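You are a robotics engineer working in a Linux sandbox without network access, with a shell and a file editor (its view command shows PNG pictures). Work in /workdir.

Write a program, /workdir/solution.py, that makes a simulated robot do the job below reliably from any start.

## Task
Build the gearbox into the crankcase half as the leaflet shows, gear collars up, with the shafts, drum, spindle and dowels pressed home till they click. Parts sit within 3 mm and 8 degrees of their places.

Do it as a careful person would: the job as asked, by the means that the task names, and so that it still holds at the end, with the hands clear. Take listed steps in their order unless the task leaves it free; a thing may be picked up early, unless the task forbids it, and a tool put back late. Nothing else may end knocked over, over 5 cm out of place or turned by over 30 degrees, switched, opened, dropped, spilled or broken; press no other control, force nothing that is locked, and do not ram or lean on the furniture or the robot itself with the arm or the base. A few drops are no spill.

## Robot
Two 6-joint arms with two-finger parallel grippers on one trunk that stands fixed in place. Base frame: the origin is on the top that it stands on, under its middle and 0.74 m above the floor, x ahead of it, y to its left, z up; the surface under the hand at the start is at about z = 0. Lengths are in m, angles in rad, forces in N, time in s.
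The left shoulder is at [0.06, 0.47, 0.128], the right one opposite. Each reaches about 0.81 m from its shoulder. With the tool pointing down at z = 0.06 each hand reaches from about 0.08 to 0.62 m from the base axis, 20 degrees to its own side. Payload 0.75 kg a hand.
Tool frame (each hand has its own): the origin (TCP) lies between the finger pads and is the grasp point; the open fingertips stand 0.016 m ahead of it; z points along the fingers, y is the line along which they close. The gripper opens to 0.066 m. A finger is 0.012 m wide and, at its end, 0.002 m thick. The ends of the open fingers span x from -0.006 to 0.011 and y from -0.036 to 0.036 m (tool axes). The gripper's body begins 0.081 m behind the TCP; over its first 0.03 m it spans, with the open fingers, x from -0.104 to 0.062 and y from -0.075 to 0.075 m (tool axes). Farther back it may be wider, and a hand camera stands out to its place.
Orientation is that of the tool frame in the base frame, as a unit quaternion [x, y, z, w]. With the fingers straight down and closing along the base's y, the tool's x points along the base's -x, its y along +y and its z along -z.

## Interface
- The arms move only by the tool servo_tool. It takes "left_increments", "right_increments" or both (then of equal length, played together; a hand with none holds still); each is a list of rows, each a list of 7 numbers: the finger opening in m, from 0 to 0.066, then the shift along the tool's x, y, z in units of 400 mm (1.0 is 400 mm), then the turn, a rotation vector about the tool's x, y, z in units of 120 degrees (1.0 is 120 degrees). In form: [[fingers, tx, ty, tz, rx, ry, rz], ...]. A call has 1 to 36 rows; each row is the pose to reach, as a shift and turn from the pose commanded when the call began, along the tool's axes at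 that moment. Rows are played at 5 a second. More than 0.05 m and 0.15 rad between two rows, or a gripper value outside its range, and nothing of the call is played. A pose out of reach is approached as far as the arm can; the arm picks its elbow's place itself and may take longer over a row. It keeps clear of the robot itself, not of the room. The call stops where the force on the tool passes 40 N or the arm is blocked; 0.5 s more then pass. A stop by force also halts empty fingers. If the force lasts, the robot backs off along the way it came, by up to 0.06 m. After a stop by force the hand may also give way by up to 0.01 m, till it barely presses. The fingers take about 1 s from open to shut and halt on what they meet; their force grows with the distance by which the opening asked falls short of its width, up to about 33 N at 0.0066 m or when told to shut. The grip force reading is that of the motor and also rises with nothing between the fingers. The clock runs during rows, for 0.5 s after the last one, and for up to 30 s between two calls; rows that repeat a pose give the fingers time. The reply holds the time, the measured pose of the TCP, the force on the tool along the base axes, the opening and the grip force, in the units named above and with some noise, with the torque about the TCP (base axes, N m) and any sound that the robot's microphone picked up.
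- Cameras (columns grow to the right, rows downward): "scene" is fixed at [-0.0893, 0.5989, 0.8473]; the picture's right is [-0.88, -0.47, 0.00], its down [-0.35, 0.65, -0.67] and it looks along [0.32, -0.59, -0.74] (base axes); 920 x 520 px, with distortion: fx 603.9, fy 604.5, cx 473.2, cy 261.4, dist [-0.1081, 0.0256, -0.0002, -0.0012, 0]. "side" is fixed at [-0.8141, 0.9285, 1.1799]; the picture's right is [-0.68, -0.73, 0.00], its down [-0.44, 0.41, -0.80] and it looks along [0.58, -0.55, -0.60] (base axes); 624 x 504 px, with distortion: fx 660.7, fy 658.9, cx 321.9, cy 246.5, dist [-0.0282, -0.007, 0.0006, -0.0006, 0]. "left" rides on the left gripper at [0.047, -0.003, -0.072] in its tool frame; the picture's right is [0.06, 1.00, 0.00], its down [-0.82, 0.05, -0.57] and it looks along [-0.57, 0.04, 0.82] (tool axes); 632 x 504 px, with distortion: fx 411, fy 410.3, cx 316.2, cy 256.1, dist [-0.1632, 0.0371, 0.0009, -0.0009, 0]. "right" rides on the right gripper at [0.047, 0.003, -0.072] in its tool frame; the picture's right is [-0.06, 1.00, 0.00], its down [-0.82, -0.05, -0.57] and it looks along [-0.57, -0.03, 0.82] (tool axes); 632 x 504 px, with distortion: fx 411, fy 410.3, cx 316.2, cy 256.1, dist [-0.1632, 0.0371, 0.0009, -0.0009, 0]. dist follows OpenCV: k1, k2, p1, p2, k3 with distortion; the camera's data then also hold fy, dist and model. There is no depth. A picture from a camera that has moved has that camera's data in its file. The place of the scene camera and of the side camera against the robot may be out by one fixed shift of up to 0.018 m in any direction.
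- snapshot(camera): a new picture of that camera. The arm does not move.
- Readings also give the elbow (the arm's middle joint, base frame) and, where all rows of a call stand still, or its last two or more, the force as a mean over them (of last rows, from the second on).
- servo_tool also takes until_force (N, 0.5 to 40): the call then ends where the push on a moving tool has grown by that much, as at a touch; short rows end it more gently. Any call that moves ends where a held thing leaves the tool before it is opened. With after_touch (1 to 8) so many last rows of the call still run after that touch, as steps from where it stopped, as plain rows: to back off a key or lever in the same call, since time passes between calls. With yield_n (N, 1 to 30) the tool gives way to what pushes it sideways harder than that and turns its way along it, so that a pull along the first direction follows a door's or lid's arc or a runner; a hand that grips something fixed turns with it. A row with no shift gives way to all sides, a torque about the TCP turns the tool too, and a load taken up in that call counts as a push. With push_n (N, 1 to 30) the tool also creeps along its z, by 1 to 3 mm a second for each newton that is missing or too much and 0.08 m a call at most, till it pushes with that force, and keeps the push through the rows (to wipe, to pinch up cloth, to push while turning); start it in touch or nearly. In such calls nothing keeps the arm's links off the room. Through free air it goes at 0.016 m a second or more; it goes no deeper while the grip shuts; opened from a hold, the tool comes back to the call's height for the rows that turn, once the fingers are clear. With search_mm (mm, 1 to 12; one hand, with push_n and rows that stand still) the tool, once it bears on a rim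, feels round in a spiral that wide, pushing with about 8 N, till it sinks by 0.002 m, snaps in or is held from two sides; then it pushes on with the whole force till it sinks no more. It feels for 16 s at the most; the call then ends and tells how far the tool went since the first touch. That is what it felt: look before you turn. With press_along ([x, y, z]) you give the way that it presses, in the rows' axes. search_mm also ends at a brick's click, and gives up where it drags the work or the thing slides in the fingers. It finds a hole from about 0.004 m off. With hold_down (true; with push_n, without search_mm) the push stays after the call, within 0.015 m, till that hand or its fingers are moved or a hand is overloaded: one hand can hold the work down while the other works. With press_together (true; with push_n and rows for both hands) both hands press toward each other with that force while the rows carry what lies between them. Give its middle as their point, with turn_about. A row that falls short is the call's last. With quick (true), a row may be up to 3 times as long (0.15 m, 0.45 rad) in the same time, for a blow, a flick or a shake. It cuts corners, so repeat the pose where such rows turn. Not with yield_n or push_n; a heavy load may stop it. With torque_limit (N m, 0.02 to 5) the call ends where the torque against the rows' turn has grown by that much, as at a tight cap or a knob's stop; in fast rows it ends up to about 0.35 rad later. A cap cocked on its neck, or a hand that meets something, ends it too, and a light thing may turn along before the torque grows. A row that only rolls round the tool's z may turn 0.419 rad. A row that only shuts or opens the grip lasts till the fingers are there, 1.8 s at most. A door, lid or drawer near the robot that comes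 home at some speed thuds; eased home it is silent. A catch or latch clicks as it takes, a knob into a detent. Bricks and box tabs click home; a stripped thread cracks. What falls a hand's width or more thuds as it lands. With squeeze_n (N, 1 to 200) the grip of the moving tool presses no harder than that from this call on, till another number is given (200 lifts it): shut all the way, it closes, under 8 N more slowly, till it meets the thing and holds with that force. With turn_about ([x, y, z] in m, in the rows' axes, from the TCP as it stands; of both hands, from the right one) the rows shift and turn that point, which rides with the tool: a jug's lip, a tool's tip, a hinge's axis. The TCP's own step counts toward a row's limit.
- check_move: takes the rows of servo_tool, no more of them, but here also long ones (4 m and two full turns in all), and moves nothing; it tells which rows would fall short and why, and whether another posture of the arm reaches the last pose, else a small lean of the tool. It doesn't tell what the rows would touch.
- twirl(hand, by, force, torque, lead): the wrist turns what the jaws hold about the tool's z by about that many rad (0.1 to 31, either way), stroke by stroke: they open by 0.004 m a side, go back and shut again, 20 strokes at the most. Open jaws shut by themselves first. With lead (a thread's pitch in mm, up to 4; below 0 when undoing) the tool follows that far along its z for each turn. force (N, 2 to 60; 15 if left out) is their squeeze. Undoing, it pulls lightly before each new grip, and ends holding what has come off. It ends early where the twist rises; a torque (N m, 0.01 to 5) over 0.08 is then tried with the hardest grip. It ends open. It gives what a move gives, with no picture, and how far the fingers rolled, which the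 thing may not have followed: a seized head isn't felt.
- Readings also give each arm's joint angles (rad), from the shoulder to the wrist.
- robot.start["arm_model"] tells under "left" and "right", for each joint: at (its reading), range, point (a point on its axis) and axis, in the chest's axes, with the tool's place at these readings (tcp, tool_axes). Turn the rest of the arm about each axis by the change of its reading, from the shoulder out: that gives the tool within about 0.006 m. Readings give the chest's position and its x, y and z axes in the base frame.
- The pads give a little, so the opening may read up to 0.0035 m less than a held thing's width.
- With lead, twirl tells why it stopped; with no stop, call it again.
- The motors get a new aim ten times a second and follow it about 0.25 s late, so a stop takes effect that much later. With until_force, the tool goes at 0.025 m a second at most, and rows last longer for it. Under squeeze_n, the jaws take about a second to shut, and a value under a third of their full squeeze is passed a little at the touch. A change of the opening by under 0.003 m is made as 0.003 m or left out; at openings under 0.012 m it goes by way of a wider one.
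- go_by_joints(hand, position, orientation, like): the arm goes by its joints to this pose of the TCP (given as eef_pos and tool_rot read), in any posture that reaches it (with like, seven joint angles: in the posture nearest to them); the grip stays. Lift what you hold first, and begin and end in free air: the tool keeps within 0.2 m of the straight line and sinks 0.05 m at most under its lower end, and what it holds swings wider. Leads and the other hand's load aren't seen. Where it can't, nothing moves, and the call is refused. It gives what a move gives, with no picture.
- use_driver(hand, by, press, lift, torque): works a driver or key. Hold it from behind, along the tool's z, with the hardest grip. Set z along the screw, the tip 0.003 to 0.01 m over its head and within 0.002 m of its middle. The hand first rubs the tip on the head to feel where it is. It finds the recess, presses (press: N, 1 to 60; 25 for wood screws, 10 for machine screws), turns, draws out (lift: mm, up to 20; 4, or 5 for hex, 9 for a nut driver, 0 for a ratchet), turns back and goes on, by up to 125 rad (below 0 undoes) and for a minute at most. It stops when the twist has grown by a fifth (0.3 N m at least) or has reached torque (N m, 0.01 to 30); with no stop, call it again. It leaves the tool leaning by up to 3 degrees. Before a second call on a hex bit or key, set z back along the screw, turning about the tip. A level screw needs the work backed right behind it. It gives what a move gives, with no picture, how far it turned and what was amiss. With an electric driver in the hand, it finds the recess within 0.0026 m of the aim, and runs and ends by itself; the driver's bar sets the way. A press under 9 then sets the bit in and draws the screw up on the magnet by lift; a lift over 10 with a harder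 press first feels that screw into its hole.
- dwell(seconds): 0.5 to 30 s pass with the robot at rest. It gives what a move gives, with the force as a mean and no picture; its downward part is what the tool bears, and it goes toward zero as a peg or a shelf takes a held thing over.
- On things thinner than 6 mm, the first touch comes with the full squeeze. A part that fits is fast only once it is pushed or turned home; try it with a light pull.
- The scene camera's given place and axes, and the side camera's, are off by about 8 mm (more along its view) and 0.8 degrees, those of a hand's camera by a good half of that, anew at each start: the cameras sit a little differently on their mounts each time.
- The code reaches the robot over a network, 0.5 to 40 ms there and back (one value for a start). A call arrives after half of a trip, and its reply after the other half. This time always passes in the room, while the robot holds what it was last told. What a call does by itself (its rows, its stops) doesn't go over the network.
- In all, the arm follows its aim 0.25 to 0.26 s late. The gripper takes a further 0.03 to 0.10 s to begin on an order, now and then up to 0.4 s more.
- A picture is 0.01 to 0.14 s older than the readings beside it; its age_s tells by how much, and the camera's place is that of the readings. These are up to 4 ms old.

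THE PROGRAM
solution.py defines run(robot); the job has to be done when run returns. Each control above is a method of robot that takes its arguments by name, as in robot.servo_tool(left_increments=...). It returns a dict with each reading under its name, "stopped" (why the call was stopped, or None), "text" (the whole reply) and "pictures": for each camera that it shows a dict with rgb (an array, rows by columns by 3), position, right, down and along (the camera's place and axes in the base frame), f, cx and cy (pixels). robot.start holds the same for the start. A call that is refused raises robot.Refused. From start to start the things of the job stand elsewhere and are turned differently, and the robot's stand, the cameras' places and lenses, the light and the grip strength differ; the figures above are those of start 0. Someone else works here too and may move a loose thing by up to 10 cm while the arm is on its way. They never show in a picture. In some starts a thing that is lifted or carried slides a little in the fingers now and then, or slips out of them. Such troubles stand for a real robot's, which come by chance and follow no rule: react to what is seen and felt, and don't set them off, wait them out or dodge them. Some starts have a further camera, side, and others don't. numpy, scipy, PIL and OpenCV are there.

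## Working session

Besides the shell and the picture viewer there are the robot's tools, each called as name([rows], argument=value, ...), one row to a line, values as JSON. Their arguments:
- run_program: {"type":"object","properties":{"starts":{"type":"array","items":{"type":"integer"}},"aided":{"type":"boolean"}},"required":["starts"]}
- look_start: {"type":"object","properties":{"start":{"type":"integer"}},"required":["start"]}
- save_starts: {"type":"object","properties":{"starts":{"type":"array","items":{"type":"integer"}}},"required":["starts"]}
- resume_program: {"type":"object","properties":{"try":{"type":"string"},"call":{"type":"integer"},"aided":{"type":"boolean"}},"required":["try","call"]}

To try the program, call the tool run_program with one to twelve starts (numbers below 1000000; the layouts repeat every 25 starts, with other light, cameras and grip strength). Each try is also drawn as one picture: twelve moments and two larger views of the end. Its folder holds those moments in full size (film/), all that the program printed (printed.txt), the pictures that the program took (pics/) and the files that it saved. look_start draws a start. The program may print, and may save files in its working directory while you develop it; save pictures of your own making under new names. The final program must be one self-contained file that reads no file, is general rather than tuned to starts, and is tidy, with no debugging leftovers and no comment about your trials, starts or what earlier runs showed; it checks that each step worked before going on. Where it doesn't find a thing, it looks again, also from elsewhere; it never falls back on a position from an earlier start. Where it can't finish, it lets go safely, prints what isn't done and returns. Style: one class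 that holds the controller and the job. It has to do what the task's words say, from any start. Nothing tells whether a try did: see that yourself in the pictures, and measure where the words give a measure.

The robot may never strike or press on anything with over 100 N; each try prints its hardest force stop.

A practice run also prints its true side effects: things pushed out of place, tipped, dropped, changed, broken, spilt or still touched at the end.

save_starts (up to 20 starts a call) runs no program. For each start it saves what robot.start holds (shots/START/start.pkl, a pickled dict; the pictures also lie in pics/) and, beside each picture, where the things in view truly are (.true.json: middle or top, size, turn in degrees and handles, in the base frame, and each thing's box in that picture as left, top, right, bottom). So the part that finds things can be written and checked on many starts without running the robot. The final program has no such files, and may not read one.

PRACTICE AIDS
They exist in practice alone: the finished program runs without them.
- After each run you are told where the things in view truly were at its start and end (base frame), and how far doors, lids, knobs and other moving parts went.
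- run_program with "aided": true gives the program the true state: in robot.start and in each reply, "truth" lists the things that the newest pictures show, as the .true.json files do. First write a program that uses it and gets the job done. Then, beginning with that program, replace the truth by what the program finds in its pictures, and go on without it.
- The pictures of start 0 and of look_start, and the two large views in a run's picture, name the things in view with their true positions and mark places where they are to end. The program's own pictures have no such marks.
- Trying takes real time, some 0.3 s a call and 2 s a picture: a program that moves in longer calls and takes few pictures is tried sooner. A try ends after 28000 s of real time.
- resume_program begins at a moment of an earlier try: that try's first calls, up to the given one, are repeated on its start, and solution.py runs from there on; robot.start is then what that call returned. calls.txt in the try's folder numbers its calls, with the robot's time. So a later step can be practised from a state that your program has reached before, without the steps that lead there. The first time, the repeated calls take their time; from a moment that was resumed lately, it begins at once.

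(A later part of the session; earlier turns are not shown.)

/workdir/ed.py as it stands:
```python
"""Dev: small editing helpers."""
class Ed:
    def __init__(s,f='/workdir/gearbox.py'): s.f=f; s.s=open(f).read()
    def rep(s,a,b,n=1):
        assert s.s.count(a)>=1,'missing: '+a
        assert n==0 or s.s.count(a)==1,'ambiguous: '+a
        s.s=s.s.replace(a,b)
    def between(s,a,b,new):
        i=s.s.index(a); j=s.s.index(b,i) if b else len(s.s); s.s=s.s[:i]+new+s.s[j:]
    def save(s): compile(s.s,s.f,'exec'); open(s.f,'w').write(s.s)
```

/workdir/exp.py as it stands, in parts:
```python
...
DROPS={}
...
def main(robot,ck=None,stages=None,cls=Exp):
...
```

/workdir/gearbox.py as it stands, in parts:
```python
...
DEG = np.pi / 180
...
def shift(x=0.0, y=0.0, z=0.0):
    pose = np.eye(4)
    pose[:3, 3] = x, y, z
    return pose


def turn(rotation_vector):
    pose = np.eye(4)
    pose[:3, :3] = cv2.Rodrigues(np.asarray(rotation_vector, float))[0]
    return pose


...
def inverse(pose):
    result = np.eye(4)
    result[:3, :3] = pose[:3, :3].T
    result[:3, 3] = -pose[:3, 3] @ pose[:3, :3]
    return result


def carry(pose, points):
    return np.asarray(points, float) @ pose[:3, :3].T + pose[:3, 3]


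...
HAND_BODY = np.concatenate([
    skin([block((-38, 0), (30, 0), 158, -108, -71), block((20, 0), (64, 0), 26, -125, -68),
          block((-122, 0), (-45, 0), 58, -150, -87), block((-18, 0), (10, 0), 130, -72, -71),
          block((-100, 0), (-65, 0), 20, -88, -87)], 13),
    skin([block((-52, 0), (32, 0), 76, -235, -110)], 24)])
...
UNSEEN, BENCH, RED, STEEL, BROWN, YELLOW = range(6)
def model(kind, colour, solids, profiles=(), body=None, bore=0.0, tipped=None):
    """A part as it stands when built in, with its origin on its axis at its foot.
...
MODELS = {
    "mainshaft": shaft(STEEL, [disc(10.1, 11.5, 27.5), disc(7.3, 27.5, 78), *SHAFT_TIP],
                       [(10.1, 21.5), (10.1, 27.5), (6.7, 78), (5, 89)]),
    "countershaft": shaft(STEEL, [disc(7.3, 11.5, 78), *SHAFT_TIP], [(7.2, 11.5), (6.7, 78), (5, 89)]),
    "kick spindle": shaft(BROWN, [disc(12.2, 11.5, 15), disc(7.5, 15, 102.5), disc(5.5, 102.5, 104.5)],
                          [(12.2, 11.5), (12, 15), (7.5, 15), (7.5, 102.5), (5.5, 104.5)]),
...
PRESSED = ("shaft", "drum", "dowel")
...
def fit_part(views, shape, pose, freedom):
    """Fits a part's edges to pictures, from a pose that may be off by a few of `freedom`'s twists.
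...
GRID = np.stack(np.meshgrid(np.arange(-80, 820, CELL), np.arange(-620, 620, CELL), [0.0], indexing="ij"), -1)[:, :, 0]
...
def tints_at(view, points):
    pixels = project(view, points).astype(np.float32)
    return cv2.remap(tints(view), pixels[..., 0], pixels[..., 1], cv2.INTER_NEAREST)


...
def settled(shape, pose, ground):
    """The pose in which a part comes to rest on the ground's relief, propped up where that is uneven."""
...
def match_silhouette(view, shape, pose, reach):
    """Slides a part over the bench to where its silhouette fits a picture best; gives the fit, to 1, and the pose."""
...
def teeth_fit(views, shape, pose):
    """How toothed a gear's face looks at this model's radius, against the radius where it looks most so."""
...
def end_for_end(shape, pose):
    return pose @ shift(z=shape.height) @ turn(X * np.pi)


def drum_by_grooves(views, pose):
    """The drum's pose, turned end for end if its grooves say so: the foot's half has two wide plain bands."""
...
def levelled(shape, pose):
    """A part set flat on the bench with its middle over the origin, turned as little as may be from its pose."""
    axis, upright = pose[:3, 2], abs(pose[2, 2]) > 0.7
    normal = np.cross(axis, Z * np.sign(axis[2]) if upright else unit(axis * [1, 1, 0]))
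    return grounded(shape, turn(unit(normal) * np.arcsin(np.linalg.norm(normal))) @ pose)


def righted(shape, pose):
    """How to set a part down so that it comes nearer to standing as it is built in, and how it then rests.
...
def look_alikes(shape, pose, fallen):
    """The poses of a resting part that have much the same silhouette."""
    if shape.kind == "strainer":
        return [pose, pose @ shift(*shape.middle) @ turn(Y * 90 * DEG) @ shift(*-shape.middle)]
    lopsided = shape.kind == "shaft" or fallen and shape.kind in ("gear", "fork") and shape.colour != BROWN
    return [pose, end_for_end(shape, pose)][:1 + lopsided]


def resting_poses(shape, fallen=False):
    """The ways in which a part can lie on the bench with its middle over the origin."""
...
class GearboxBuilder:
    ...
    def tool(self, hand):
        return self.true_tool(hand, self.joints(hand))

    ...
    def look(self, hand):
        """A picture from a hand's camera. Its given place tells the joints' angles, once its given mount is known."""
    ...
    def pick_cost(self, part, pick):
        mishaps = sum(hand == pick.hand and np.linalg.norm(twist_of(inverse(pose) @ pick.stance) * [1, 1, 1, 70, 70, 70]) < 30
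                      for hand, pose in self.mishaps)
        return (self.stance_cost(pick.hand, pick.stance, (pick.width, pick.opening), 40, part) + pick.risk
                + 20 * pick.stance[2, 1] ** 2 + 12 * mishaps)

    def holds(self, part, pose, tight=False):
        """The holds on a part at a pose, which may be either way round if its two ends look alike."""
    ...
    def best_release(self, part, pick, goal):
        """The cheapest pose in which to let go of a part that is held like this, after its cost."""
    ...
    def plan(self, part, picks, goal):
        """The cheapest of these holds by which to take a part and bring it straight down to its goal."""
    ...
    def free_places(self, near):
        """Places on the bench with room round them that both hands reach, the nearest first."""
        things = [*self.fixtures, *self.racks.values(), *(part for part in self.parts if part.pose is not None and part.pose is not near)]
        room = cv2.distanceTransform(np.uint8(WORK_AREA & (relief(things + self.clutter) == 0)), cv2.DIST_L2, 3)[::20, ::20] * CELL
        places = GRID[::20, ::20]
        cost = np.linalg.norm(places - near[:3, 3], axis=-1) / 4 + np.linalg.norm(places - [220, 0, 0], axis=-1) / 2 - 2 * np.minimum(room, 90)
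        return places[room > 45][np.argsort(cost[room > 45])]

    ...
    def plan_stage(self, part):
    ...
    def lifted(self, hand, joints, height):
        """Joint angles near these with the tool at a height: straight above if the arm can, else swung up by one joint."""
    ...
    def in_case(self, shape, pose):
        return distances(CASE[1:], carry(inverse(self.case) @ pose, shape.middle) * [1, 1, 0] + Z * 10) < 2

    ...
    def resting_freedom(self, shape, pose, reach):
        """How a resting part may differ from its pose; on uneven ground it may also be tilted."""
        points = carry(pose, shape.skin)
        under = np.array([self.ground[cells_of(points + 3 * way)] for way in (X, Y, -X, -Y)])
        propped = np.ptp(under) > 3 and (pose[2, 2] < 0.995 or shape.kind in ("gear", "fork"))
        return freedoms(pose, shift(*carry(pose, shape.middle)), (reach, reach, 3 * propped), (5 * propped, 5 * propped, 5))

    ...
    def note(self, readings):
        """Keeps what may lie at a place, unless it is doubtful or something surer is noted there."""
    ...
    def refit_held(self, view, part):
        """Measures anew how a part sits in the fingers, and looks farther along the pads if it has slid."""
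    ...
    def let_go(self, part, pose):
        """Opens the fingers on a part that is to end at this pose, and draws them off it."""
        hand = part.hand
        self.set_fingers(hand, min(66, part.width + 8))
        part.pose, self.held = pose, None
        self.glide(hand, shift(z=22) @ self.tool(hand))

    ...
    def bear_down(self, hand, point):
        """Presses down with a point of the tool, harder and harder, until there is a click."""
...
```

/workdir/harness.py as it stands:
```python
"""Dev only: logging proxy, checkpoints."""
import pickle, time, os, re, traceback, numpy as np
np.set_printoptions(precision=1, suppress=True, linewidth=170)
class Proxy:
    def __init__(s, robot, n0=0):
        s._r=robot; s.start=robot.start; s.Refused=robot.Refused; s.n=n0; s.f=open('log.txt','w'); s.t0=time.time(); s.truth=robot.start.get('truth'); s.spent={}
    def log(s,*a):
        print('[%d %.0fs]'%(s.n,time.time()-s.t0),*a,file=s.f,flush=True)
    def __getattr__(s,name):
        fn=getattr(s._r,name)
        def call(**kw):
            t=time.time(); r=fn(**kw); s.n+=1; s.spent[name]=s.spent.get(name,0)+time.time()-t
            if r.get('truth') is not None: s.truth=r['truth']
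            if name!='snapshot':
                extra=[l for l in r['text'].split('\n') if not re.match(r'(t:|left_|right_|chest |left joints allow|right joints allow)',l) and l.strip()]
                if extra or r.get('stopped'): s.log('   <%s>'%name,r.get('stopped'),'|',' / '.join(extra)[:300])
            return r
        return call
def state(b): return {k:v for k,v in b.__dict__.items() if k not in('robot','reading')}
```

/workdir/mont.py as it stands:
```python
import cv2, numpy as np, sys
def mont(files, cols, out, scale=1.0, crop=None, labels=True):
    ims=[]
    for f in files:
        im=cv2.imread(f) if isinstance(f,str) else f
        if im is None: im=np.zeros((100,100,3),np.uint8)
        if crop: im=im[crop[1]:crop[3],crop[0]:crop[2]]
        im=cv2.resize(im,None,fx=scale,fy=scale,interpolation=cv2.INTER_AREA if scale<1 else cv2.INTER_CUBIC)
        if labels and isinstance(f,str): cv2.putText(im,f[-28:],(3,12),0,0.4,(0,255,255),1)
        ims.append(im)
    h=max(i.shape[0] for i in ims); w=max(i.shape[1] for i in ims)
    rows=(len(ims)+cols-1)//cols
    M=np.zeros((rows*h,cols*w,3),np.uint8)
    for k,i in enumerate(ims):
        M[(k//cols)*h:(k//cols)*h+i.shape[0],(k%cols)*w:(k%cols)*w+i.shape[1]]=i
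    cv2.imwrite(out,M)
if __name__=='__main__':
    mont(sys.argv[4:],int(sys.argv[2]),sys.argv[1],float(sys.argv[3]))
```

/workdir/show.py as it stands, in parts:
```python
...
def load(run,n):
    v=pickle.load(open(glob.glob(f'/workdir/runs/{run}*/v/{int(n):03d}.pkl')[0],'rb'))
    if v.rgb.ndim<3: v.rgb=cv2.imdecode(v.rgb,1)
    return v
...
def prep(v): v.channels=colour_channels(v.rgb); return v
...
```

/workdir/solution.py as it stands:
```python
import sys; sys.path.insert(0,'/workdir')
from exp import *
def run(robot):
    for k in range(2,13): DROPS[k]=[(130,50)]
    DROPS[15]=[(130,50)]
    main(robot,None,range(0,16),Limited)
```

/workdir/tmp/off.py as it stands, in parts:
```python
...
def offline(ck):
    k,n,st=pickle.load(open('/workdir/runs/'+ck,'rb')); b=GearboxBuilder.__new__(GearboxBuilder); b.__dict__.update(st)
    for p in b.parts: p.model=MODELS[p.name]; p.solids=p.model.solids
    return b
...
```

View /workdir/tmp/m.png

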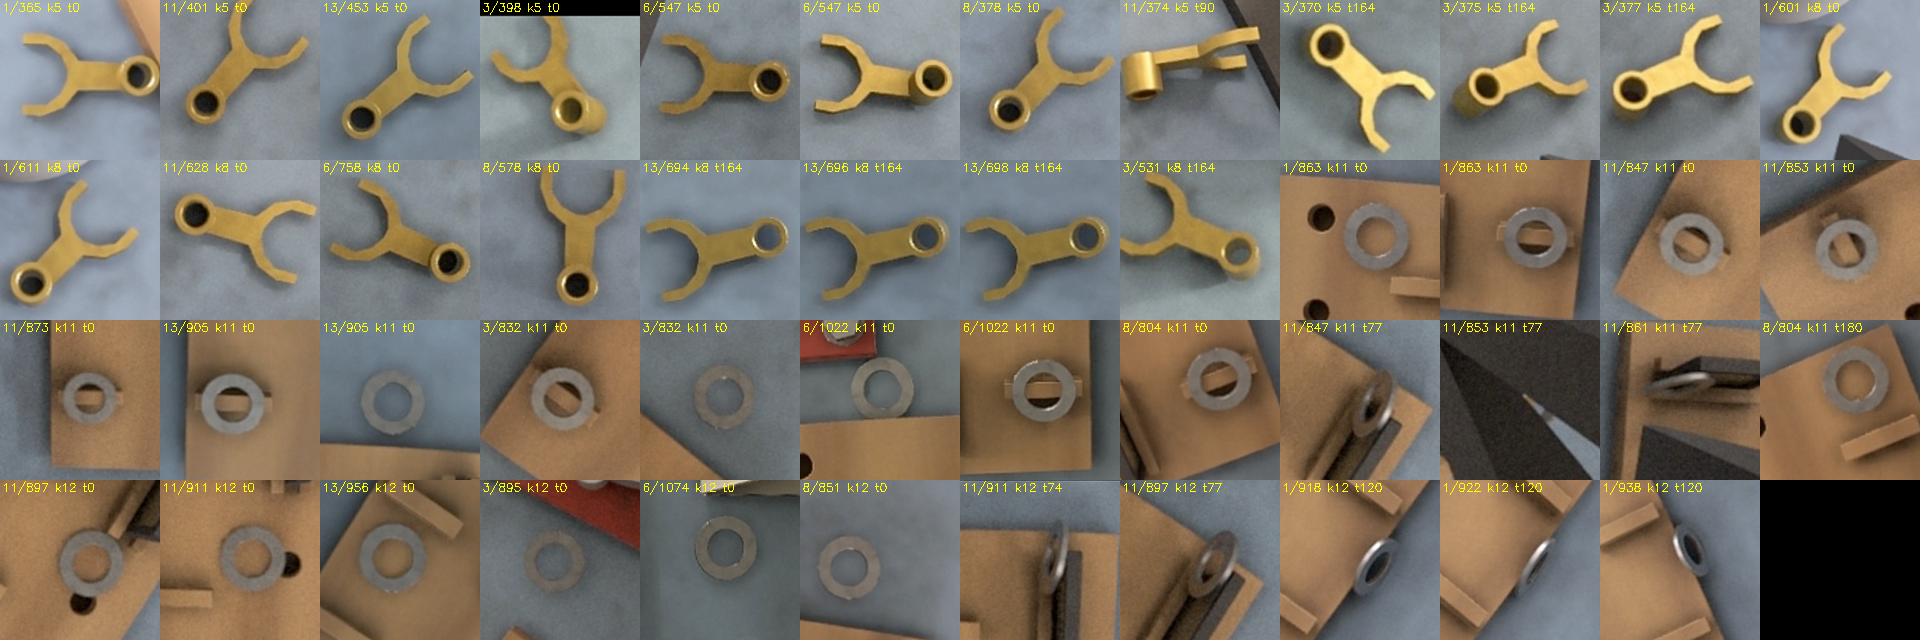

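```bash
cd /workdir; cat > tmp/e70.py <<'EOF'
from ed import Ed
e=Ed()
e.between('def look_alikes(','def resting_poses','''def look_alikes(shape, pose, fallen):
    """The poses of a resting part that have much the same silhouette."""
    if shape.kind == "strainer":
        return [pose, pose @ shift(*shape.middle) @ turn(Y * 90 * DEG) @ shift(*-shape.middle)]
    ways = [pose]
    if shape.kind == "gear" and pose[2, 2] < 0.7:
        ways.append(shift(*carry(pose, shape.middle) - shape.middle))
    lopsided = shape.kind == "shaft" or fallen and shape.kind in ("gear", "fork") and shape.colour != BROWN
    return ways + [end_for_end(shape, way) for way in ways if lopsided]


''')
e.between('''        for fit, guess, name in sorted(guesses''','''    def note(self''','''        for fit, guess, name in sorted(guesses, key=lambda guess: -guess[0])[:3]:
            shape = MODELS[name]
            fits = [self.examine(views, shape, pose) for pose in look_alikes(shape, guess, name in fallen) if fit > 0.25]
            fits = [fit for fit in fits if fit.plausible]
            if fits:
                best = max(fits, key=lambda fit: fit.found - 0.1 * (fit.pose[2, 2] < -0.7) if shape.kind == "gear" else fit.score)
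                readings[name] = best.score, best.pose
        return readings

''')
e.rep('''    def identify(self''','''    def examine(self, views, shape, pose):
        """Fits a resting part to the views, first by its silhouette and then by its edges, and scores the result."""
        for reach in (10, 4):
            centre = shift(*carry(pose, shape.middle) * [1, 1, 0])
            fit, pose = match_silhouette(views[0], shape, settled(shape, centre @ levelled(shape, pose), self.ground), reach)
        views = [view for view in views if match_silhouette(view, shape, pose, 8)[0] > 0.75 * fit] or views
        pose, found = fit_part(views, shape, pose, self.resting_freedom(shape, pose, max(1.5, shape.height / 20)))
        score = found + np.mean([match_silhouette(view, shape, pose, 1)[0] for view in views])
        if shape.kind == "gear" and abs(pose[2, 2]) < 0.7:
            score -= 0.2
        elif shape.kind == "gear":
            score += 0.7 * teeth_fit(views, shape, pose) - 0.55 if shape.colour == STEEL else 0.3
        return Record(pose=drum_by_grooves(views, pose) if shape.kind == "drum" else pose, found=found, score=score,
                      plausible=(found > 0.25 or fit > 0.5) and not self.in_case(shape, pose))

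    def identify(self''')
e.rep('''        if found < 0.25:
            return np.inf''','''        if found < (0.25 if pose[2, 2] > -0.7 else 0.17):
            return np.inf''')
e.between('''    def plan_relay(''','''    def plan_turn_over''','''    def roomy_holds(self, part, picks, rest):
        """The cheapest of these holds, after their costs, that keep the hand off the bench when the part rests so."""
        options = [(self.pick_cost(part, pick), pick) for pick in picks if carry(rest @ pick.grip, HAND_BODY)[:, 2].min() > 0]
        return sorted((option for option in options if option[0] < np.inf), key=lambda option: option[0])[:10]

    def onward_cost(self, part, pose, goal):
        """How awkward it is to bring a part from a pose to its goal or, if it has tipped over, to right it."""
        picks, tipped = self.holds(part, pose), pose[2, 2] < 0.7 and part.model.kind not in PRESSED
        righting = self.roomy_holds(part, picks, righted(part.model, pose)[0]) if tipped else []
        return min([self.plan(part, picks, goal).cost] + [cost + 14 for cost, _ in righting])

    def plan_relay(self, part, picks, goal, rest, after):
        """The cheapest way to lay a part down elsewhere, as `rest`, so that it can be taken on from there, as `after`."""
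        best, picks = Record(cost=np.inf), self.roomy_holds(part, picks, rest)
        for tried, place in enumerate(self.free_places(part.pose)[:60:2] if picks else ()):
            for angle in np.arange(0, 360, 20) * DEG:
                spot = shift(*place) @ turn(Z * angle)
                stop = Record(pose=spot @ rest, drops=(0.5, 3), spins=1, entry=None, above=50, known={})
                cost, pick = min(((cost + self.best_release(part, pick, stop)[0], pick) for cost, pick in picks), key=lambda option: option[0])
                if cost < best.cost - 3:
                    cost += self.onward_cost(part, spot @ after, goal)
                if cost < best.cost - 3:
                    best = Record(**{**vars(pick), "cost": cost, "goal": stop})
            if best.cost < picks[0][0] + 11 + 0.7 * tried:
                break
        return best

''')
e.between('''        direct = self.plan(part, picks, goal)''','''    def lifted(''','''        best, shape = self.plan(part, picks, goal), part.model
        if self.in_case(shape, part.pose) or part.pose[2, 2] > 0.7 and shape.kind not in ("gear", "fork"):
            return best
        relays = [(15, righted(shape, part.pose))]
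        if part.pose[2, 2] < 0.7 and shape.kind not in PRESSED:
            relays.append((35, [settled(shape, levelled(shape, part.pose), 0 * self.ground)] * 2))
        for bearable, (rest, after) in relays:
            if best.cost > bearable:
                relay = self.plan_relay(part, picks, goal, rest, after)
                best = relay if relay.cost + 8 < best.cost else best
        return best

''')
e.rep('''                if part.drop < 5 or self.clicked or part.model.kind not in ("shaft", "drum"):
''','''                if part.model.kind not in ("shaft", "drum") or self.stands_in(part, place):
''')
e.rep('''        if part.model.kind in ("shaft", "drum"):
            self.bear_down(hand, inverse(part.grip)[:3, 3])
        self.let_go(part, seat)''','''        self.let_go(part, seat)''')
e.rep('''    def insert(self''','''    def stands_in(self, part, mouth):
        """Presses a held shaft on into its bore; tells whether it clicked or else is seen to stand in there."""
        if part.drop < 5:
            self.bear_down(part.hand, inverse(part.grip)[:3, 3])
        if self.clicked or part.drop >= 5:
            return self.clicked
        self.refit_held(self.look(part.hand), part)
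        pose = self.tool(part.hand) @ inverse(part.grip)
        return np.hypot(*(pose[:2, 3] - mouth[:2])) < 6 and pose[2, 3] < mouth[2] - 3 and pose[2, 2] > np.cos(8 * DEG)

    def insert(self''')
e.save()
EOF
python -m tmp.e70
cat > tmp/t41.py <<'EOF'
# identification of fallen parts in saved search views
from tmp.off import *
from show import load,prep
d=pickle.load(open(sys.argv[1] if sys.argv[1:] else 'tmp/fallen.pkl','rb')); bad=0
for run,n,k,c,t in d:
    b=offline(run+'/ck%02d.pkl'%k); p=b.parts[k]; p.fallen=True; v=prep(load(run,n))
    if np.mean(tints_at(v,c+GRID[:16,:16]-GRID[8,8])==UNSEEN)>0.05: continue
    r=b.identify([v],c*[1,1,0],[p.name]).get(p.name)
    if r is None: print(run[9:],n,p.name,t,'none'); continue
    tilt=np.arccos(r[1][2,2].clip(-1,1))/DEG; e=carry(r[1],p.model.middle)-c
    if p.model.kind=='washer' or k==15: t=min(t,180-t)
    if abs(tilt-t)>7 or np.linalg.norm(e)>11 or r[0]<0.9: print(run[9:],n,p.name,t,'-> %.0f score %.2f'%(tilt,r[0]),e)
EOF
python -m tmp.t41
cat > tmp/t42.py <<'EOF'
from tmp.off import *
for run,k,c,yaw,flip in (('055_start3',5,(98,20),83,1),('055_start3',8,(184,308),-111,1),('055_start13',8,(285,273),-74,1),('053_start159',5,(589,272),-75,0),('053_start137',9,(169,235),15,0),('055_start3',6,(180,-18),0,1),('055_start11',6,(205,352),0,1)):
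    b=offline(run+'/ck%02d.pkl'%k); p=b.parts[k]; m=p.model; p.fallen=True
    T=levelled(m,end_for_end(m,np.eye(4))) if flip else resting_poses(m,True)[-5]
    p.pose=settled(m,shift(*c)@turn(Z*yaw*DEG*flip)@T,b.ground)
    for _ in range(4):
        t=time.time(); pl=b.plan_stage(p)
        print(run,p.name,p.pose[:3,3],'%.0f'%(np.arccos(p.pose[2,2].clip(-1,1))/DEG),'%.1f'%pl.cost,*([pl.hand,hl(pl.stance),pl.goal.pose[:3,3],hl(pl.goal.pose@pl.grip)] if pl.cost<np.inf else []),'%.0fs'%(time.time()-t),flush=True)
        if pl.cost==np.inf or pl.goal.entry: break
        p.pose=pl.goal.pose
        if 0.3<p.pose[2,2]<0.9: break
EOF
python -m tmp.t42
```

```text
1 918 thrust washer 120 none
1 922 thrust washer 120 none
1 938 thrust washer 120 none
11 317 large countershaft gear 10 -> 4 score 0.69 [-3.1 -3.9 -3.6]
11 401 shift fork 0 -> 90 score 0.83 [2.3 3.6 4.3]
11 847 thrust washer 77 none
11 897 thrust washer 0 -> 16 score 1.19 [-4.2 -0.8  1.7]
11 897 thrust washer 77 -> 22 score 0.58 [-21.1   0.9 -13.5]
11 911 thrust washer 74 none
13 905 thrust washer 0 -> 13 score 1.19 [ 3.3  2.4 -2.7]
3 370 shift fork 164 none
8 804 thrust washer 0 -> 0 score 1.24 [7.9 8.6 0. ]
8 851 thrust washer 0 -> 0 score 1.63 [10.1  9.   0. ]
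055_start3 shift fork [96.4  3.2 17.9] 163 inf 0s
055_start3 shift fork [189.9 323.6  18. ] 163 19.4 left (-111, -30) [199.8   3.3  18. ] (89, -30) 8s
055_start3 shift fork [199.8   3.3  18. ] 163 14.4 right (-91, -35) [197.3   4.5  42.6] (81, 63) 4s
055_start13 shift fork [280.3 289.2  17.9] 163 18.8 left (-74, -25) [198.8   3.2  17.9] (86, -25) 7s
055_start13 shift fork [198.8   3.2  17.9] 163 11.6 right (86, 55) [202.7   4.5  42.6] (-80, -43) 2s
053_start159 shift fork [605.8 284.8   7.8] 90 20.2 left (105, -15) [216.8 232.8   7.8] (105, -15) 12s
053_start159 shift fork [216.8 232.8   7.8] 90 9.3 left (-75, -15) [247.7 202.1   4. ] (-157, 45) 6s
053_start137 large mainshaft gear [170.6 229.2  21. ] 90 9.7 left (-75, -10) [200.5 186.   21. ] (85, -10) 10s
053_start137 large mainshaft gear [200.5 186.   21. ] 90 7.2 left (85, 30) [332.5 -98.5  87.8] (90, -60) 2s
055_start3 medium mainshaft gear [180. -18.  16.] 180 13.7 left (-130, 50) [201.4  92.1  16. ] (-80, -40) 10s
055_start3 medium mainshaft gear [201.4  92.1  16. ] 90 7.3 left (-80, 50) [374.1  -1.   71.9] (180, -40) 3s
055_start11 medium mainshaft gear [205. 352.  16.] 180 20.2 left (100, 30) [160. -20.  16.] (-160, 30) 58s
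055_start11 medium mainshaft gear [160. -20.  16.] 180 11.8 left (50, -35) [286.1 145.1  16. ] (-140, 55) 12s
055_start11 medium mainshaft gear [286.1 145.1  16. ] 90 7.0 left (40, 30) [320.9 -49.8  71.8] (180, -60) 2s
```

```bash
cd /workdir; cat > tmp/e71.py <<'EOF'
from ed import Ed
e=Ed()
e.between('''    ways = [pose]
    if shape.kind == "gear" and pose[2, 2] < 0.7:''','''def resting_poses''','''    lopsided = shape.kind == "shaft" or fallen and shape.kind in ("gear", "fork") and shape.colour != BROWN
    return [pose, end_for_end(shape, pose)][:1 + lopsided]


''')
e.between('''                matches = [match_silhouette(views[0], shape, floor @ pose''','''            if fits:
                best''','''                matches = sorted((match_silhouette(views[0], shape, floor @ pose, 45 if shape.kind == "shaft" else 20)
                                  for pose in resting_poses(shape, name in fallen)), key=lambda match: match[0])
                best_of_each_way = {pose[2, 2] > 0.7: pose for fit, pose in matches if fit > 0.25}
                guesses.append((matches[-1][0], best_of_each_way.values(), name))
        for _, poses, name in sorted(guesses, key=lambda guess: -guess[0])[:3]:
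            shape = MODELS[name]
            fits = [self.examine(views, shape, way) for pose in poses for way in look_alikes(shape, pose, name in fallen)]
            fits = [fit for fit in fits if fit.plausible]
''')
e.save()
EOF
python -m tmp.e71; python -m tmp.t41; cat tmp/t4.py; cat > tmp/dropwrap.py <<'EOF'
import sys; sys.path.insert(0,'/workdir')
from exp import *
def run(robot):
    for k in range(2,19): DROPS[k]=['T']
    main(robot,None,range(0,19),Limited)
EOF
cp tmp/dropwrap.py solution.py
```

```text
1 918 thrust washer 120 none
1 922 thrust washer 120 none
1 938 thrust washer 120 none
11 847 thrust washer 77 none
11 897 thrust washer 0 -> 16 score 1.19 [-4.2 -0.8  1.7]
11 897 thrust washer 77 -> 22 score 0.58 [-21.1   0.9 -13.5]
11 911 thrust washer 74 none
13 905 thrust washer 0 -> 13 score 1.19 [ 3.3  2.4 -2.7]
8 804 thrust washer 0 -> 0 score 1.24 [7.9 8.6 0. ]
8 851 thrust washer 0 -> 0 score 1.63 [10.1  9.   0. ]
from tmp.off import *
for run in sys.argv[1:]:
    t=time.time(); b,views=surveyed(run)
    L=b.fixtures[3]; 
    print(run,'leaflet',L.pose[:2,3],'w %.0f'%(2*L.solids[0][4]),'missing',[p.name for p in b.parts if p.pose is None],'low',[(p.name[:12],round(float(p.find.readings[p.name][0]),2)) for p in b.parts if p.find and p.find.readings[p.name][0]<1.2],
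      'spare',[(max(f.readings,key=lambda k:f.readings[k][0])[:10],round(float(f.score),2),f.centre[:2].round().tolist()) for f in b.finds if not any(f is p.find for p in b.parts)],'%.0fs'%(time.time()-t),flush=True)
```

run_program(starts=[2,5,7,9,12,14], aided=true)

```text
start 2: the program ran to its end; ended at 3854 s after 1812 calls; force stops 0; side effects: none; picture: runs/056_start2/film.png
truly, at the start (base frame, m): largest countershaft gear middle [0.177, -0.093, 0.008], turned 113.0 degrees; large countershaft gear middle [0.22, -0.19, 0.008], turned -56.0 degrees; small countershaft gear middle [0.213, -0.34, 0.008], turned -80.0 degrees; smallest countershaft gear middle [0.512, -0.389, 0.007], turned 168.0 degrees; small mainshaft gear middle [0.273, -0.112, 0.008], turned 51.0 degrees; medium mainshaft gear middle [0.276, 0.243, 0.008], turned -151.0 degrees; large mainshaft gear middle [0.229, 0.085, 0.007], turned 102.0 degrees; kick pinion middle [0.587, 0.268, 0.005], turned -76.0 degrees; shift fork middle [0.118, 0.295, 0.008], turned -55.0 degrees; shift fork middle [0.521, 0.005, 0.008], turned -123.0 degrees; thrust washer middle [0.408, -0.262, 0.025], turned -101.0 degrees; thrust washer middle [0.398, -0.317, 0.025], turned -101.0 degrees; oil strainer middle [0.351, -0.317, 0.033], turned -101.0 degrees; mainshaft middle [0.464, 0.343, 0.051], turned -97.0 degrees; countershaft middle [0.458, 0.293, 0.051], turned -97.0 degrees; shift drum middle [0.151, 0.088, 0.015], turned -58.0 degrees
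truly, at the end (base frame, m): largest countershaft gear middle [0.375, -0.04, 0.048], turned 29.0 degrees; large countershaft gear middle [0.375, -0.04, 0.065], turned 164.0 degrees; small countershaft gear middle [0.389, -0.081, 0.035], turned -172.0 degrees; smallest countershaft gear middle [0.375, -0.04, 0.079], turned -84.0 degrees; small mainshaft gear middle [0.425, 0.014, 0.035], turned -138.0 degrees; medium mainshaft gear middle [0.375, 0.0, 0.072], turned 51.0 degrees; large mainshaft gear middle [0.375, 0.0, 0.1], turned 153.0 degrees; kick pinion middle [0.352, -0.078, 0.05], turned 94.0 degrees; shift fork middle [0.406, -0.017, 0.05], turned -79.0 degrees; shift fork middle [0.393, -0.01, 0.098], turned 152.0 degrees; thrust washer middle [0.375, 0.0, 0.107], turned -76.0 degrees; thrust washer middle [0.375, -0.04, 0.087], turned 147.0 degrees; oil strainer middle [0.333, -0.024, 0.044], turned -90.0 degrees; mainshaft middle [0.375, 0.0, 0.073], turned 130.0 degrees; countershaft middle [0.375, -0.04, 0.073], turned 153.0 degrees; shift drum middle [0.438, -0.02, 0.068], turned -4.0 degrees
FAILED 7 small countershaft gear
FAILED 8 shift fork
FAILED 9 large mainshaft gear

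start 5: the program ran to its end; ended at 3260 s after 1483 calls; force stops 0; side effects: none; picture: runs/056_start5/film.png
truly, at the start (base frame, m): largest countershaft gear middle [0.437, -0.386, 0.008], turned 146.0 degrees; large countershaft gear middle [0.06, -0.117, 0.008], turned 46.0 degrees; small countershaft gear middle [0.215, -0.243, 0.008], turned 92.0 degrees; smallest countershaft gear middle [0.282, -0.221, 0.007], turned 0.0 degrees; small mainshaft gear middle [0.334, 0.314, 0.008], turned 92.0 degrees; medium mainshaft gear middle [0.312, 0.259, 0.008], turned 22.0 degrees; large mainshaft gear middle [0.102, 0.056, 0.007], turned -81.0 degrees; kick pinion middle [0.172, 0.171, 0.005], turned -123.0 degrees; shift fork middle [0.281, 0.186, 0.008], turned -29.0 degrees; shift fork middle [0.213, -0.054, 0.008], turned -44.0 degrees; thrust washer middle [0.58, -0.238, 0.025], turned -86.0 degrees; thrust washer middle [0.584, -0.294, 0.025], turned -86.0 degrees; oil strainer middle [0.539, -0.305, 0.033], turned -86.0 degrees; mainshaft middle [0.494, 0.335, 0.051], turned -81.0 degrees; countershaft middle [0.501, 0.286, 0.051], turned -81.0 degrees; shift drum middle [0.428, 0.192, 0.015], turned 123.0 degrees
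truly, at the end (base frame, m): largest countershaft gear middle [0.375, -0.04, 0.048], turned -33.0 degrees; large countershaft gear middle [0.375, -0.04, 0.064], turned -59.0 degrees; small countershaft gear middle [0.375, -0.04, 0.096], turned 1.0 degrees; smallest countershaft gear middle [0.282, -0.221, 0.007], turned 0.0 degrees; small mainshaft gear middle [0.375, 0.0, 0.064], turned -82.0 degrees; medium mainshaft gear middle [0.375, 0.0, 0.08], turned -119.0 degrees; large mainshaft gear middle [0.375, 0.0, 0.102], turned -17.0 degrees; kick pinion middle [0.352, -0.078, 0.05], turned -174.0 degrees; shift fork middle [0.395, -0.03, 0.093], turned -149.0 degrees; shift fork middle [0.426, -0.018, 0.039], turned -98.0 degrees; thrust washer middle [0.375, -0.04, 0.105], turned 147.0 degrees; thrust washer middle [0.375, 0.0, 0.11], turned -23.0 degrees; oil strainer middle [0.332, 0.022, 0.044], turned -90.0 degrees; mainshaft middle [0.375, 0.0, 0.073], turned 177.0 degrees; countershaft middle [0.375, -0.04, 0.073], turned 159.0 degrees; shift drum middle [0.438, -0.02, 0.068], turned -45.0 degrees
FAILED 5 shift fork
FAILED 7 small countershaft gear
FAILED 8 shift fork
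FAILED 10 smallest countershaft gear
FAILED 18 case dowel

start 7: the program ran to its end; ended at 3722 s after 1581 calls; force stops 1, the hardest at 46 N; side effects: none; picture: runs/056_start7/film.png
truly, at the start (base frame, m): largest countershaft gear middle [0.228, -0.274, 0.008], turned -101.0 degrees; large countershaft gear middle [0.328, -0.31, 0.008], turned -46.0 degrees; small countershaft gear middle [0.211, -0.154, 0.008], turned -91.0 degrees; smallest countershaft gear middle [0.349, -0.214, 0.007], turned 118.0 degrees; small mainshaft gear middle [0.349, 0.237, 0.008], turned 74.0 degrees; medium mainshaft gear middle [0.595, 0.254, 0.008], turned 15.0 degrees; large mainshaft gear middle [0.262, 0.139, 0.007], turned -82.0 degrees; kick pinion middle [0.319, 0.343, 0.005], turned -36.0 degrees; shift fork middle [0.075, 0.166, 0.008], turned 20.0 degrees; shift fork middle [0.516, -0.056, 0.008], turned 15.0 degrees; thrust washer middle [0.47, -0.249, 0.025], turned -59.0 degrees; thrust washer middle [0.498, -0.297, 0.025], turned -59.0 degrees; oil strainer middle [0.463, -0.328, 0.033], turned -59.0 degrees; mainshaft middle [0.468, 0.335, 0.051], turned -100.0 degrees; countershaft middle [0.46, 0.286, 0.051], turned -100.0 degrees; shift drum middle [0.285, 0.26, 0.015], turned 55.0 degrees
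truly, at the end (base frame, m): largest countershaft gear middle [0.375, -0.04, 0.048], turned 139.0 degrees; large countershaft gear middle [0.375, -0.04, 0.064], turned 154.0 degrees; small countershaft gear middle [0.375, -0.04, 0.089], turned -177.0 degrees; smallest countershaft gear middle [0.375, -0.04, 0.103], turned -120.0 degrees; small mainshaft gear middle [0.375, 0.0, 0.064], turned -89.0 degrees; medium mainshaft gear middle [0.375, 0.0, 0.08], turned -16.0 degrees; large mainshaft gear middle [0.373, 0.003, 0.116], turned 36.0 degrees; kick pinion middle [0.334, -0.054, 0.032], turned -99.0 degrees; shift fork middle [0.404, -0.039, 0.059], turned -56.0 degrees; shift fork middle [0.385, -0.009, 0.103], turned 140.0 degrees; thrust washer middle [0.339, 0.055, 0.035], turned -77.0 degrees; thrust washer middle [0.375, -0.039, 0.111], turned -46.0 degrees; oil strainer middle [0.354, 0.018, 0.042], turned -130.0 degrees; mainshaft middle [0.375, 0.0, 0.073], turned 133.0 degrees; countershaft middle [0.375, -0.04, 0.073], turned 151.0 degrees; shift drum middle [0.44, -0.041, 0.057], turned 1.0 degrees
FAILED 5 shift fork
FAILED 7 small countershaft gear
FAILED 8 shift fork
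FAILED 9 large mainshaft gear
FAILED 11 thrust washer
FAILED 14 shift drum
FAILED 15 kick pinion
FAILED 16 oil strainer
FAILED 17 case dowel
FAILED 18 case dowel

start 9: the program ran to its end; ended at 2699 s after 1162 calls; force stops 0; side effects: gear kick on the floor; picture: runs/056_start9/film.png
truly, at the start (base frame, m): largest countershaft gear middle [0.288, -0.306, 0.008], turned -44.0 degrees; large countershaft gear middle [0.427, -0.411, 0.008], turned -96.0 degrees; small countershaft gear middle [0.202, -0.145, 0.008], turned -171.0 degrees; smallest countershaft gear middle [0.473, -0.079, 0.007], turned 40.0 degrees; small mainshaft gear middle [0.222, 0.051, 0.008], turned 73.0 degrees; medium mainshaft gear middle [0.097, -0.021, 0.008], turned -45.0 degrees; large mainshaft gear middle [0.291, 0.31, 0.007], turned 94.0 degrees; kick pinion middle [0.476, 0.085, 0.005], turned 120.0 degrees; shift fork middle [0.587, 0.272, 0.008], turned 63.0 degrees; shift fork middle [0.082, 0.15, 0.008], turned 168.0 degrees; thrust washer middle [0.45, -0.216, 0.025], turned -92.0 degrees; thrust washer middle [0.448, -0.272, 0.025], turned -92.0 degrees; oil strainer middle [0.401, -0.278, 0.033], turned -92.0 degrees; mainshaft middle [0.384, 0.338, 0.051], turned -79.0 degrees; countershaft middle [0.394, 0.289, 0.051], turned -79.0 degrees; shift drum middle [0.514, 0.0, 0.015], turned 178.0 degrees
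truly, at the end (base frame, m): largest countershaft gear middle [0.325, -0.04, 0.048], turned 129.0 degrees; large countershaft gear middle [0.325, -0.04, 0.064], turned 83.0 degrees; small countershaft gear middle [0.325, -0.04, 0.08], turned 105.0 degrees; smallest countershaft gear middle [0.325, -0.04, 0.095], turned 60.0 degrees; small mainshaft gear middle [0.325, 0.0, 0.064], turned 117.0 degrees; medium mainshaft gear middle [0.325, 0.0, 0.08], turned 63.0 degrees; large mainshaft gear middle [0.325, 0.0, 0.095], turned -79.0 degrees; kick pinion middle [-1.307, -0.593, -0.726], turned -170.0 degrees; shift fork middle [0.366, -0.074, 0.047], turned -70.0 degrees; shift fork middle [0.34, 0.037, 0.036], turned 173.0 degrees; thrust washer middle [0.325, 0.0, 0.102], turned -21.0 degrees; thrust washer middle [0.325, -0.04, 0.102], turned -9.0 degrees; oil strainer middle [0.179, 0.023, 0.003], turned 87.0 degrees; mainshaft middle [0.325, 0.0, 0.073], turned 97.0 degrees; countershaft middle [0.325, -0.04, 0.073], turned 139.0 degrees; shift drum middle [0.384, -0.043, 0.055], turned -18.0 degrees
FAILED 3 small mainshaft gear
FAILED 5 shift fork
FAILED 8 shift fork
FAILED 14 shift drum
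FAILED 15 kick pinion

start 12: the program ran to its end; ended at 3306 s after 1493 calls; force stops 0; side effects: none; picture: runs/056_start12/film.png
truly, at the start (base frame, m): largest countershaft gear middle [0.319, -0.406, 0.008], turned 95.0 degrees; large countershaft gear middle [0.229, -0.281, 0.008], turned 120.0 degrees; small countershaft gear middle [0.159, -0.176, 0.008], turned -156.0 degrees; smallest countershaft gear middle [0.182, -0.045, 0.007], turned 29.0 degrees; small mainshaft gear middle [0.188, 0.032, 0.008], turned -39.0 degrees; medium mainshaft gear middle [0.379, 0.168, 0.008], turned -9.0 degrees; large mainshaft gear middle [0.165, 0.235, 0.007], turned -78.0 degrees; kick pinion middle [0.541, 0.151, 0.005], turned 8.0 degrees; shift fork middle [0.454, 0.014, 0.008], turned 81.0 degrees; shift fork middle [0.533, 0.266, 0.008], turned 21.0 degrees; thrust washer middle [0.445, -0.344, 0.025], turned -88.0 degrees; thrust washer middle [0.447, -0.4, 0.025], turned -88.0 degrees; oil strainer middle [0.402, -0.41, 0.033], turned -88.0 degrees; mainshaft middle [0.435, 0.245, 0.051], turned -90.0 degrees; countershaft middle [0.435, 0.195, 0.051], turned -90.0 degrees; shift drum middle [0.288, 0.12, 0.015], turned -103.0 degrees
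truly, at the end (base frame, m): largest countershaft gear middle [0.325, -0.14, 0.048], turned -20.0 degrees; large countershaft gear middle [0.325, -0.14, 0.064], turned -20.0 degrees; small countershaft gear middle [0.325, -0.14, 0.08], turned 102.0 degrees; smallest countershaft gear middle [0.325, -0.14, 0.095], turned -21.0 degrees; small mainshaft gear middle [0.325, -0.1, 0.064], turned 133.0 degrees; medium mainshaft gear middle [0.325, -0.1, 0.08], turned -95.0 degrees; large mainshaft gear middle [0.325, -0.1, 0.103], turned 137.0 degrees; kick pinion middle [0.285, -0.194, 0.05], turned -105.0 degrees; shift fork middle [0.343, -0.109, 0.102], turned 150.0 degrees; shift fork middle [0.381, -0.161, 0.048], turned -58.0 degrees; thrust washer middle [0.325, -0.14, 0.102], turned 157.0 degrees; thrust washer middle [0.445, -0.4, 0.025], turned -89.0 degrees; oil strainer middle [0.274, -0.085, 0.048], turned -68.0 degrees; mainshaft middle [0.325, -0.1, 0.073], turned 142.0 degrees; countershaft middle [0.325, -0.14, 0.073], turned -166.0 degrees; shift drum middle [0.391, -0.119, 0.071], turned -55.0 degrees
FAILED 5 shift fork
FAILED 8 shift fork
FAILED 9 large mainshaft gear
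FAILED 11 thrust washer
FAILED 13 kick spindle
FAILED 14 shift drum
FAILED 15 kick pinion
FAILED 18 case dowel

start 14: the program ran to its end; ended at 3381 s after 1492 calls; force stops 0; side effects: none; picture: runs/056_start14/film.png
truly, at the start (base frame, m): largest countershaft gear middle [0.173, -0.137, 0.008], turned 23.0 degrees; large countershaft gear middle [0.206, -0.254, 0.008], turned -52.0 degrees; small countershaft gear middle [0.253, -0.43, 0.008], turned 46.0 degrees; smallest countershaft gear middle [0.473, -0.129, 0.007], turned -60.0 degrees; small mainshaft gear middle [0.187, -0.057, 0.008], turned 46.0 degrees; medium mainshaft gear middle [0.344, 0.229, 0.008], turned -173.0 degrees; large mainshaft gear middle [0.352, 0.15, 0.007], turned -140.0 degrees; kick pinion middle [0.163, 0.194, 0.005], turned -3.0 degrees; shift fork middle [0.197, 0.021, 0.008], turned -140.0 degrees; shift fork middle [0.057, 0.159, 0.008], turned 62.0 degrees; thrust washer middle [0.472, -0.276, 0.025], turned -103.0 degrees; thrust washer middle [0.459, -0.331, 0.025], turned -103.0 degrees; oil strainer middle [0.412, -0.328, 0.033], turned -103.0 degrees; mainshaft middle [0.466, 0.32, 0.051], turned -102.0 degrees; countershaft middle [0.456, 0.271, 0.051], turned -102.0 degrees; shift drum middle [0.245, 0.299, 0.015], turned -146.0 degrees
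truly, at the end (base frame, m): largest countershaft gear middle [0.325, -0.09, 0.048], turned -49.0 degrees; large countershaft gear middle [0.325, -0.09, 0.064], turned 105.0 degrees; small countershaft gear middle [0.325, -0.09, 0.08], turned -33.0 degrees; smallest countershaft gear middle [0.325, -0.09, 0.095], turned -40.0 degrees; small mainshaft gear middle [0.325, -0.05, 0.064], turned -136.0 degrees; large mainshaft gear middle [0.325, -0.05, 0.104], turned -76.0 degrees; kick pinion middle [0.301, -0.13, 0.045], turned -35.0 degrees; shift fork middle [0.343, -0.059, 0.102], turned 150.0 degrees; shift fork middle [0.383, -0.092, 0.039], turned 9.0 degrees; thrust washer middle [0.472, -0.276, 0.025], turned -103.0 degrees; thrust washer middle [0.325, -0.09, 0.102], turned 13.0 degrees; oil strainer middle [0.282, -0.028, 0.044], turned -89.0 degrees; mainshaft middle [0.325, -0.05, 0.073], turned 123.0 degrees; countershaft middle [0.325, -0.09, 0.073], turned 154.0 degrees; shift drum middle [0.365, -0.035, 0.045], turned 37.0 degrees; kick spindle middle [0.357, -0.127, 0.037], turned -71.0 degrees
FAILED 3 small mainshaft gear
FAILED 8 shift fork
FAILED 9 large mainshaft gear
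FAILED 11 thrust washer
FAILED 13 kick spindle
FAILED 14 shift drum
FAILED 18 case dowel
```

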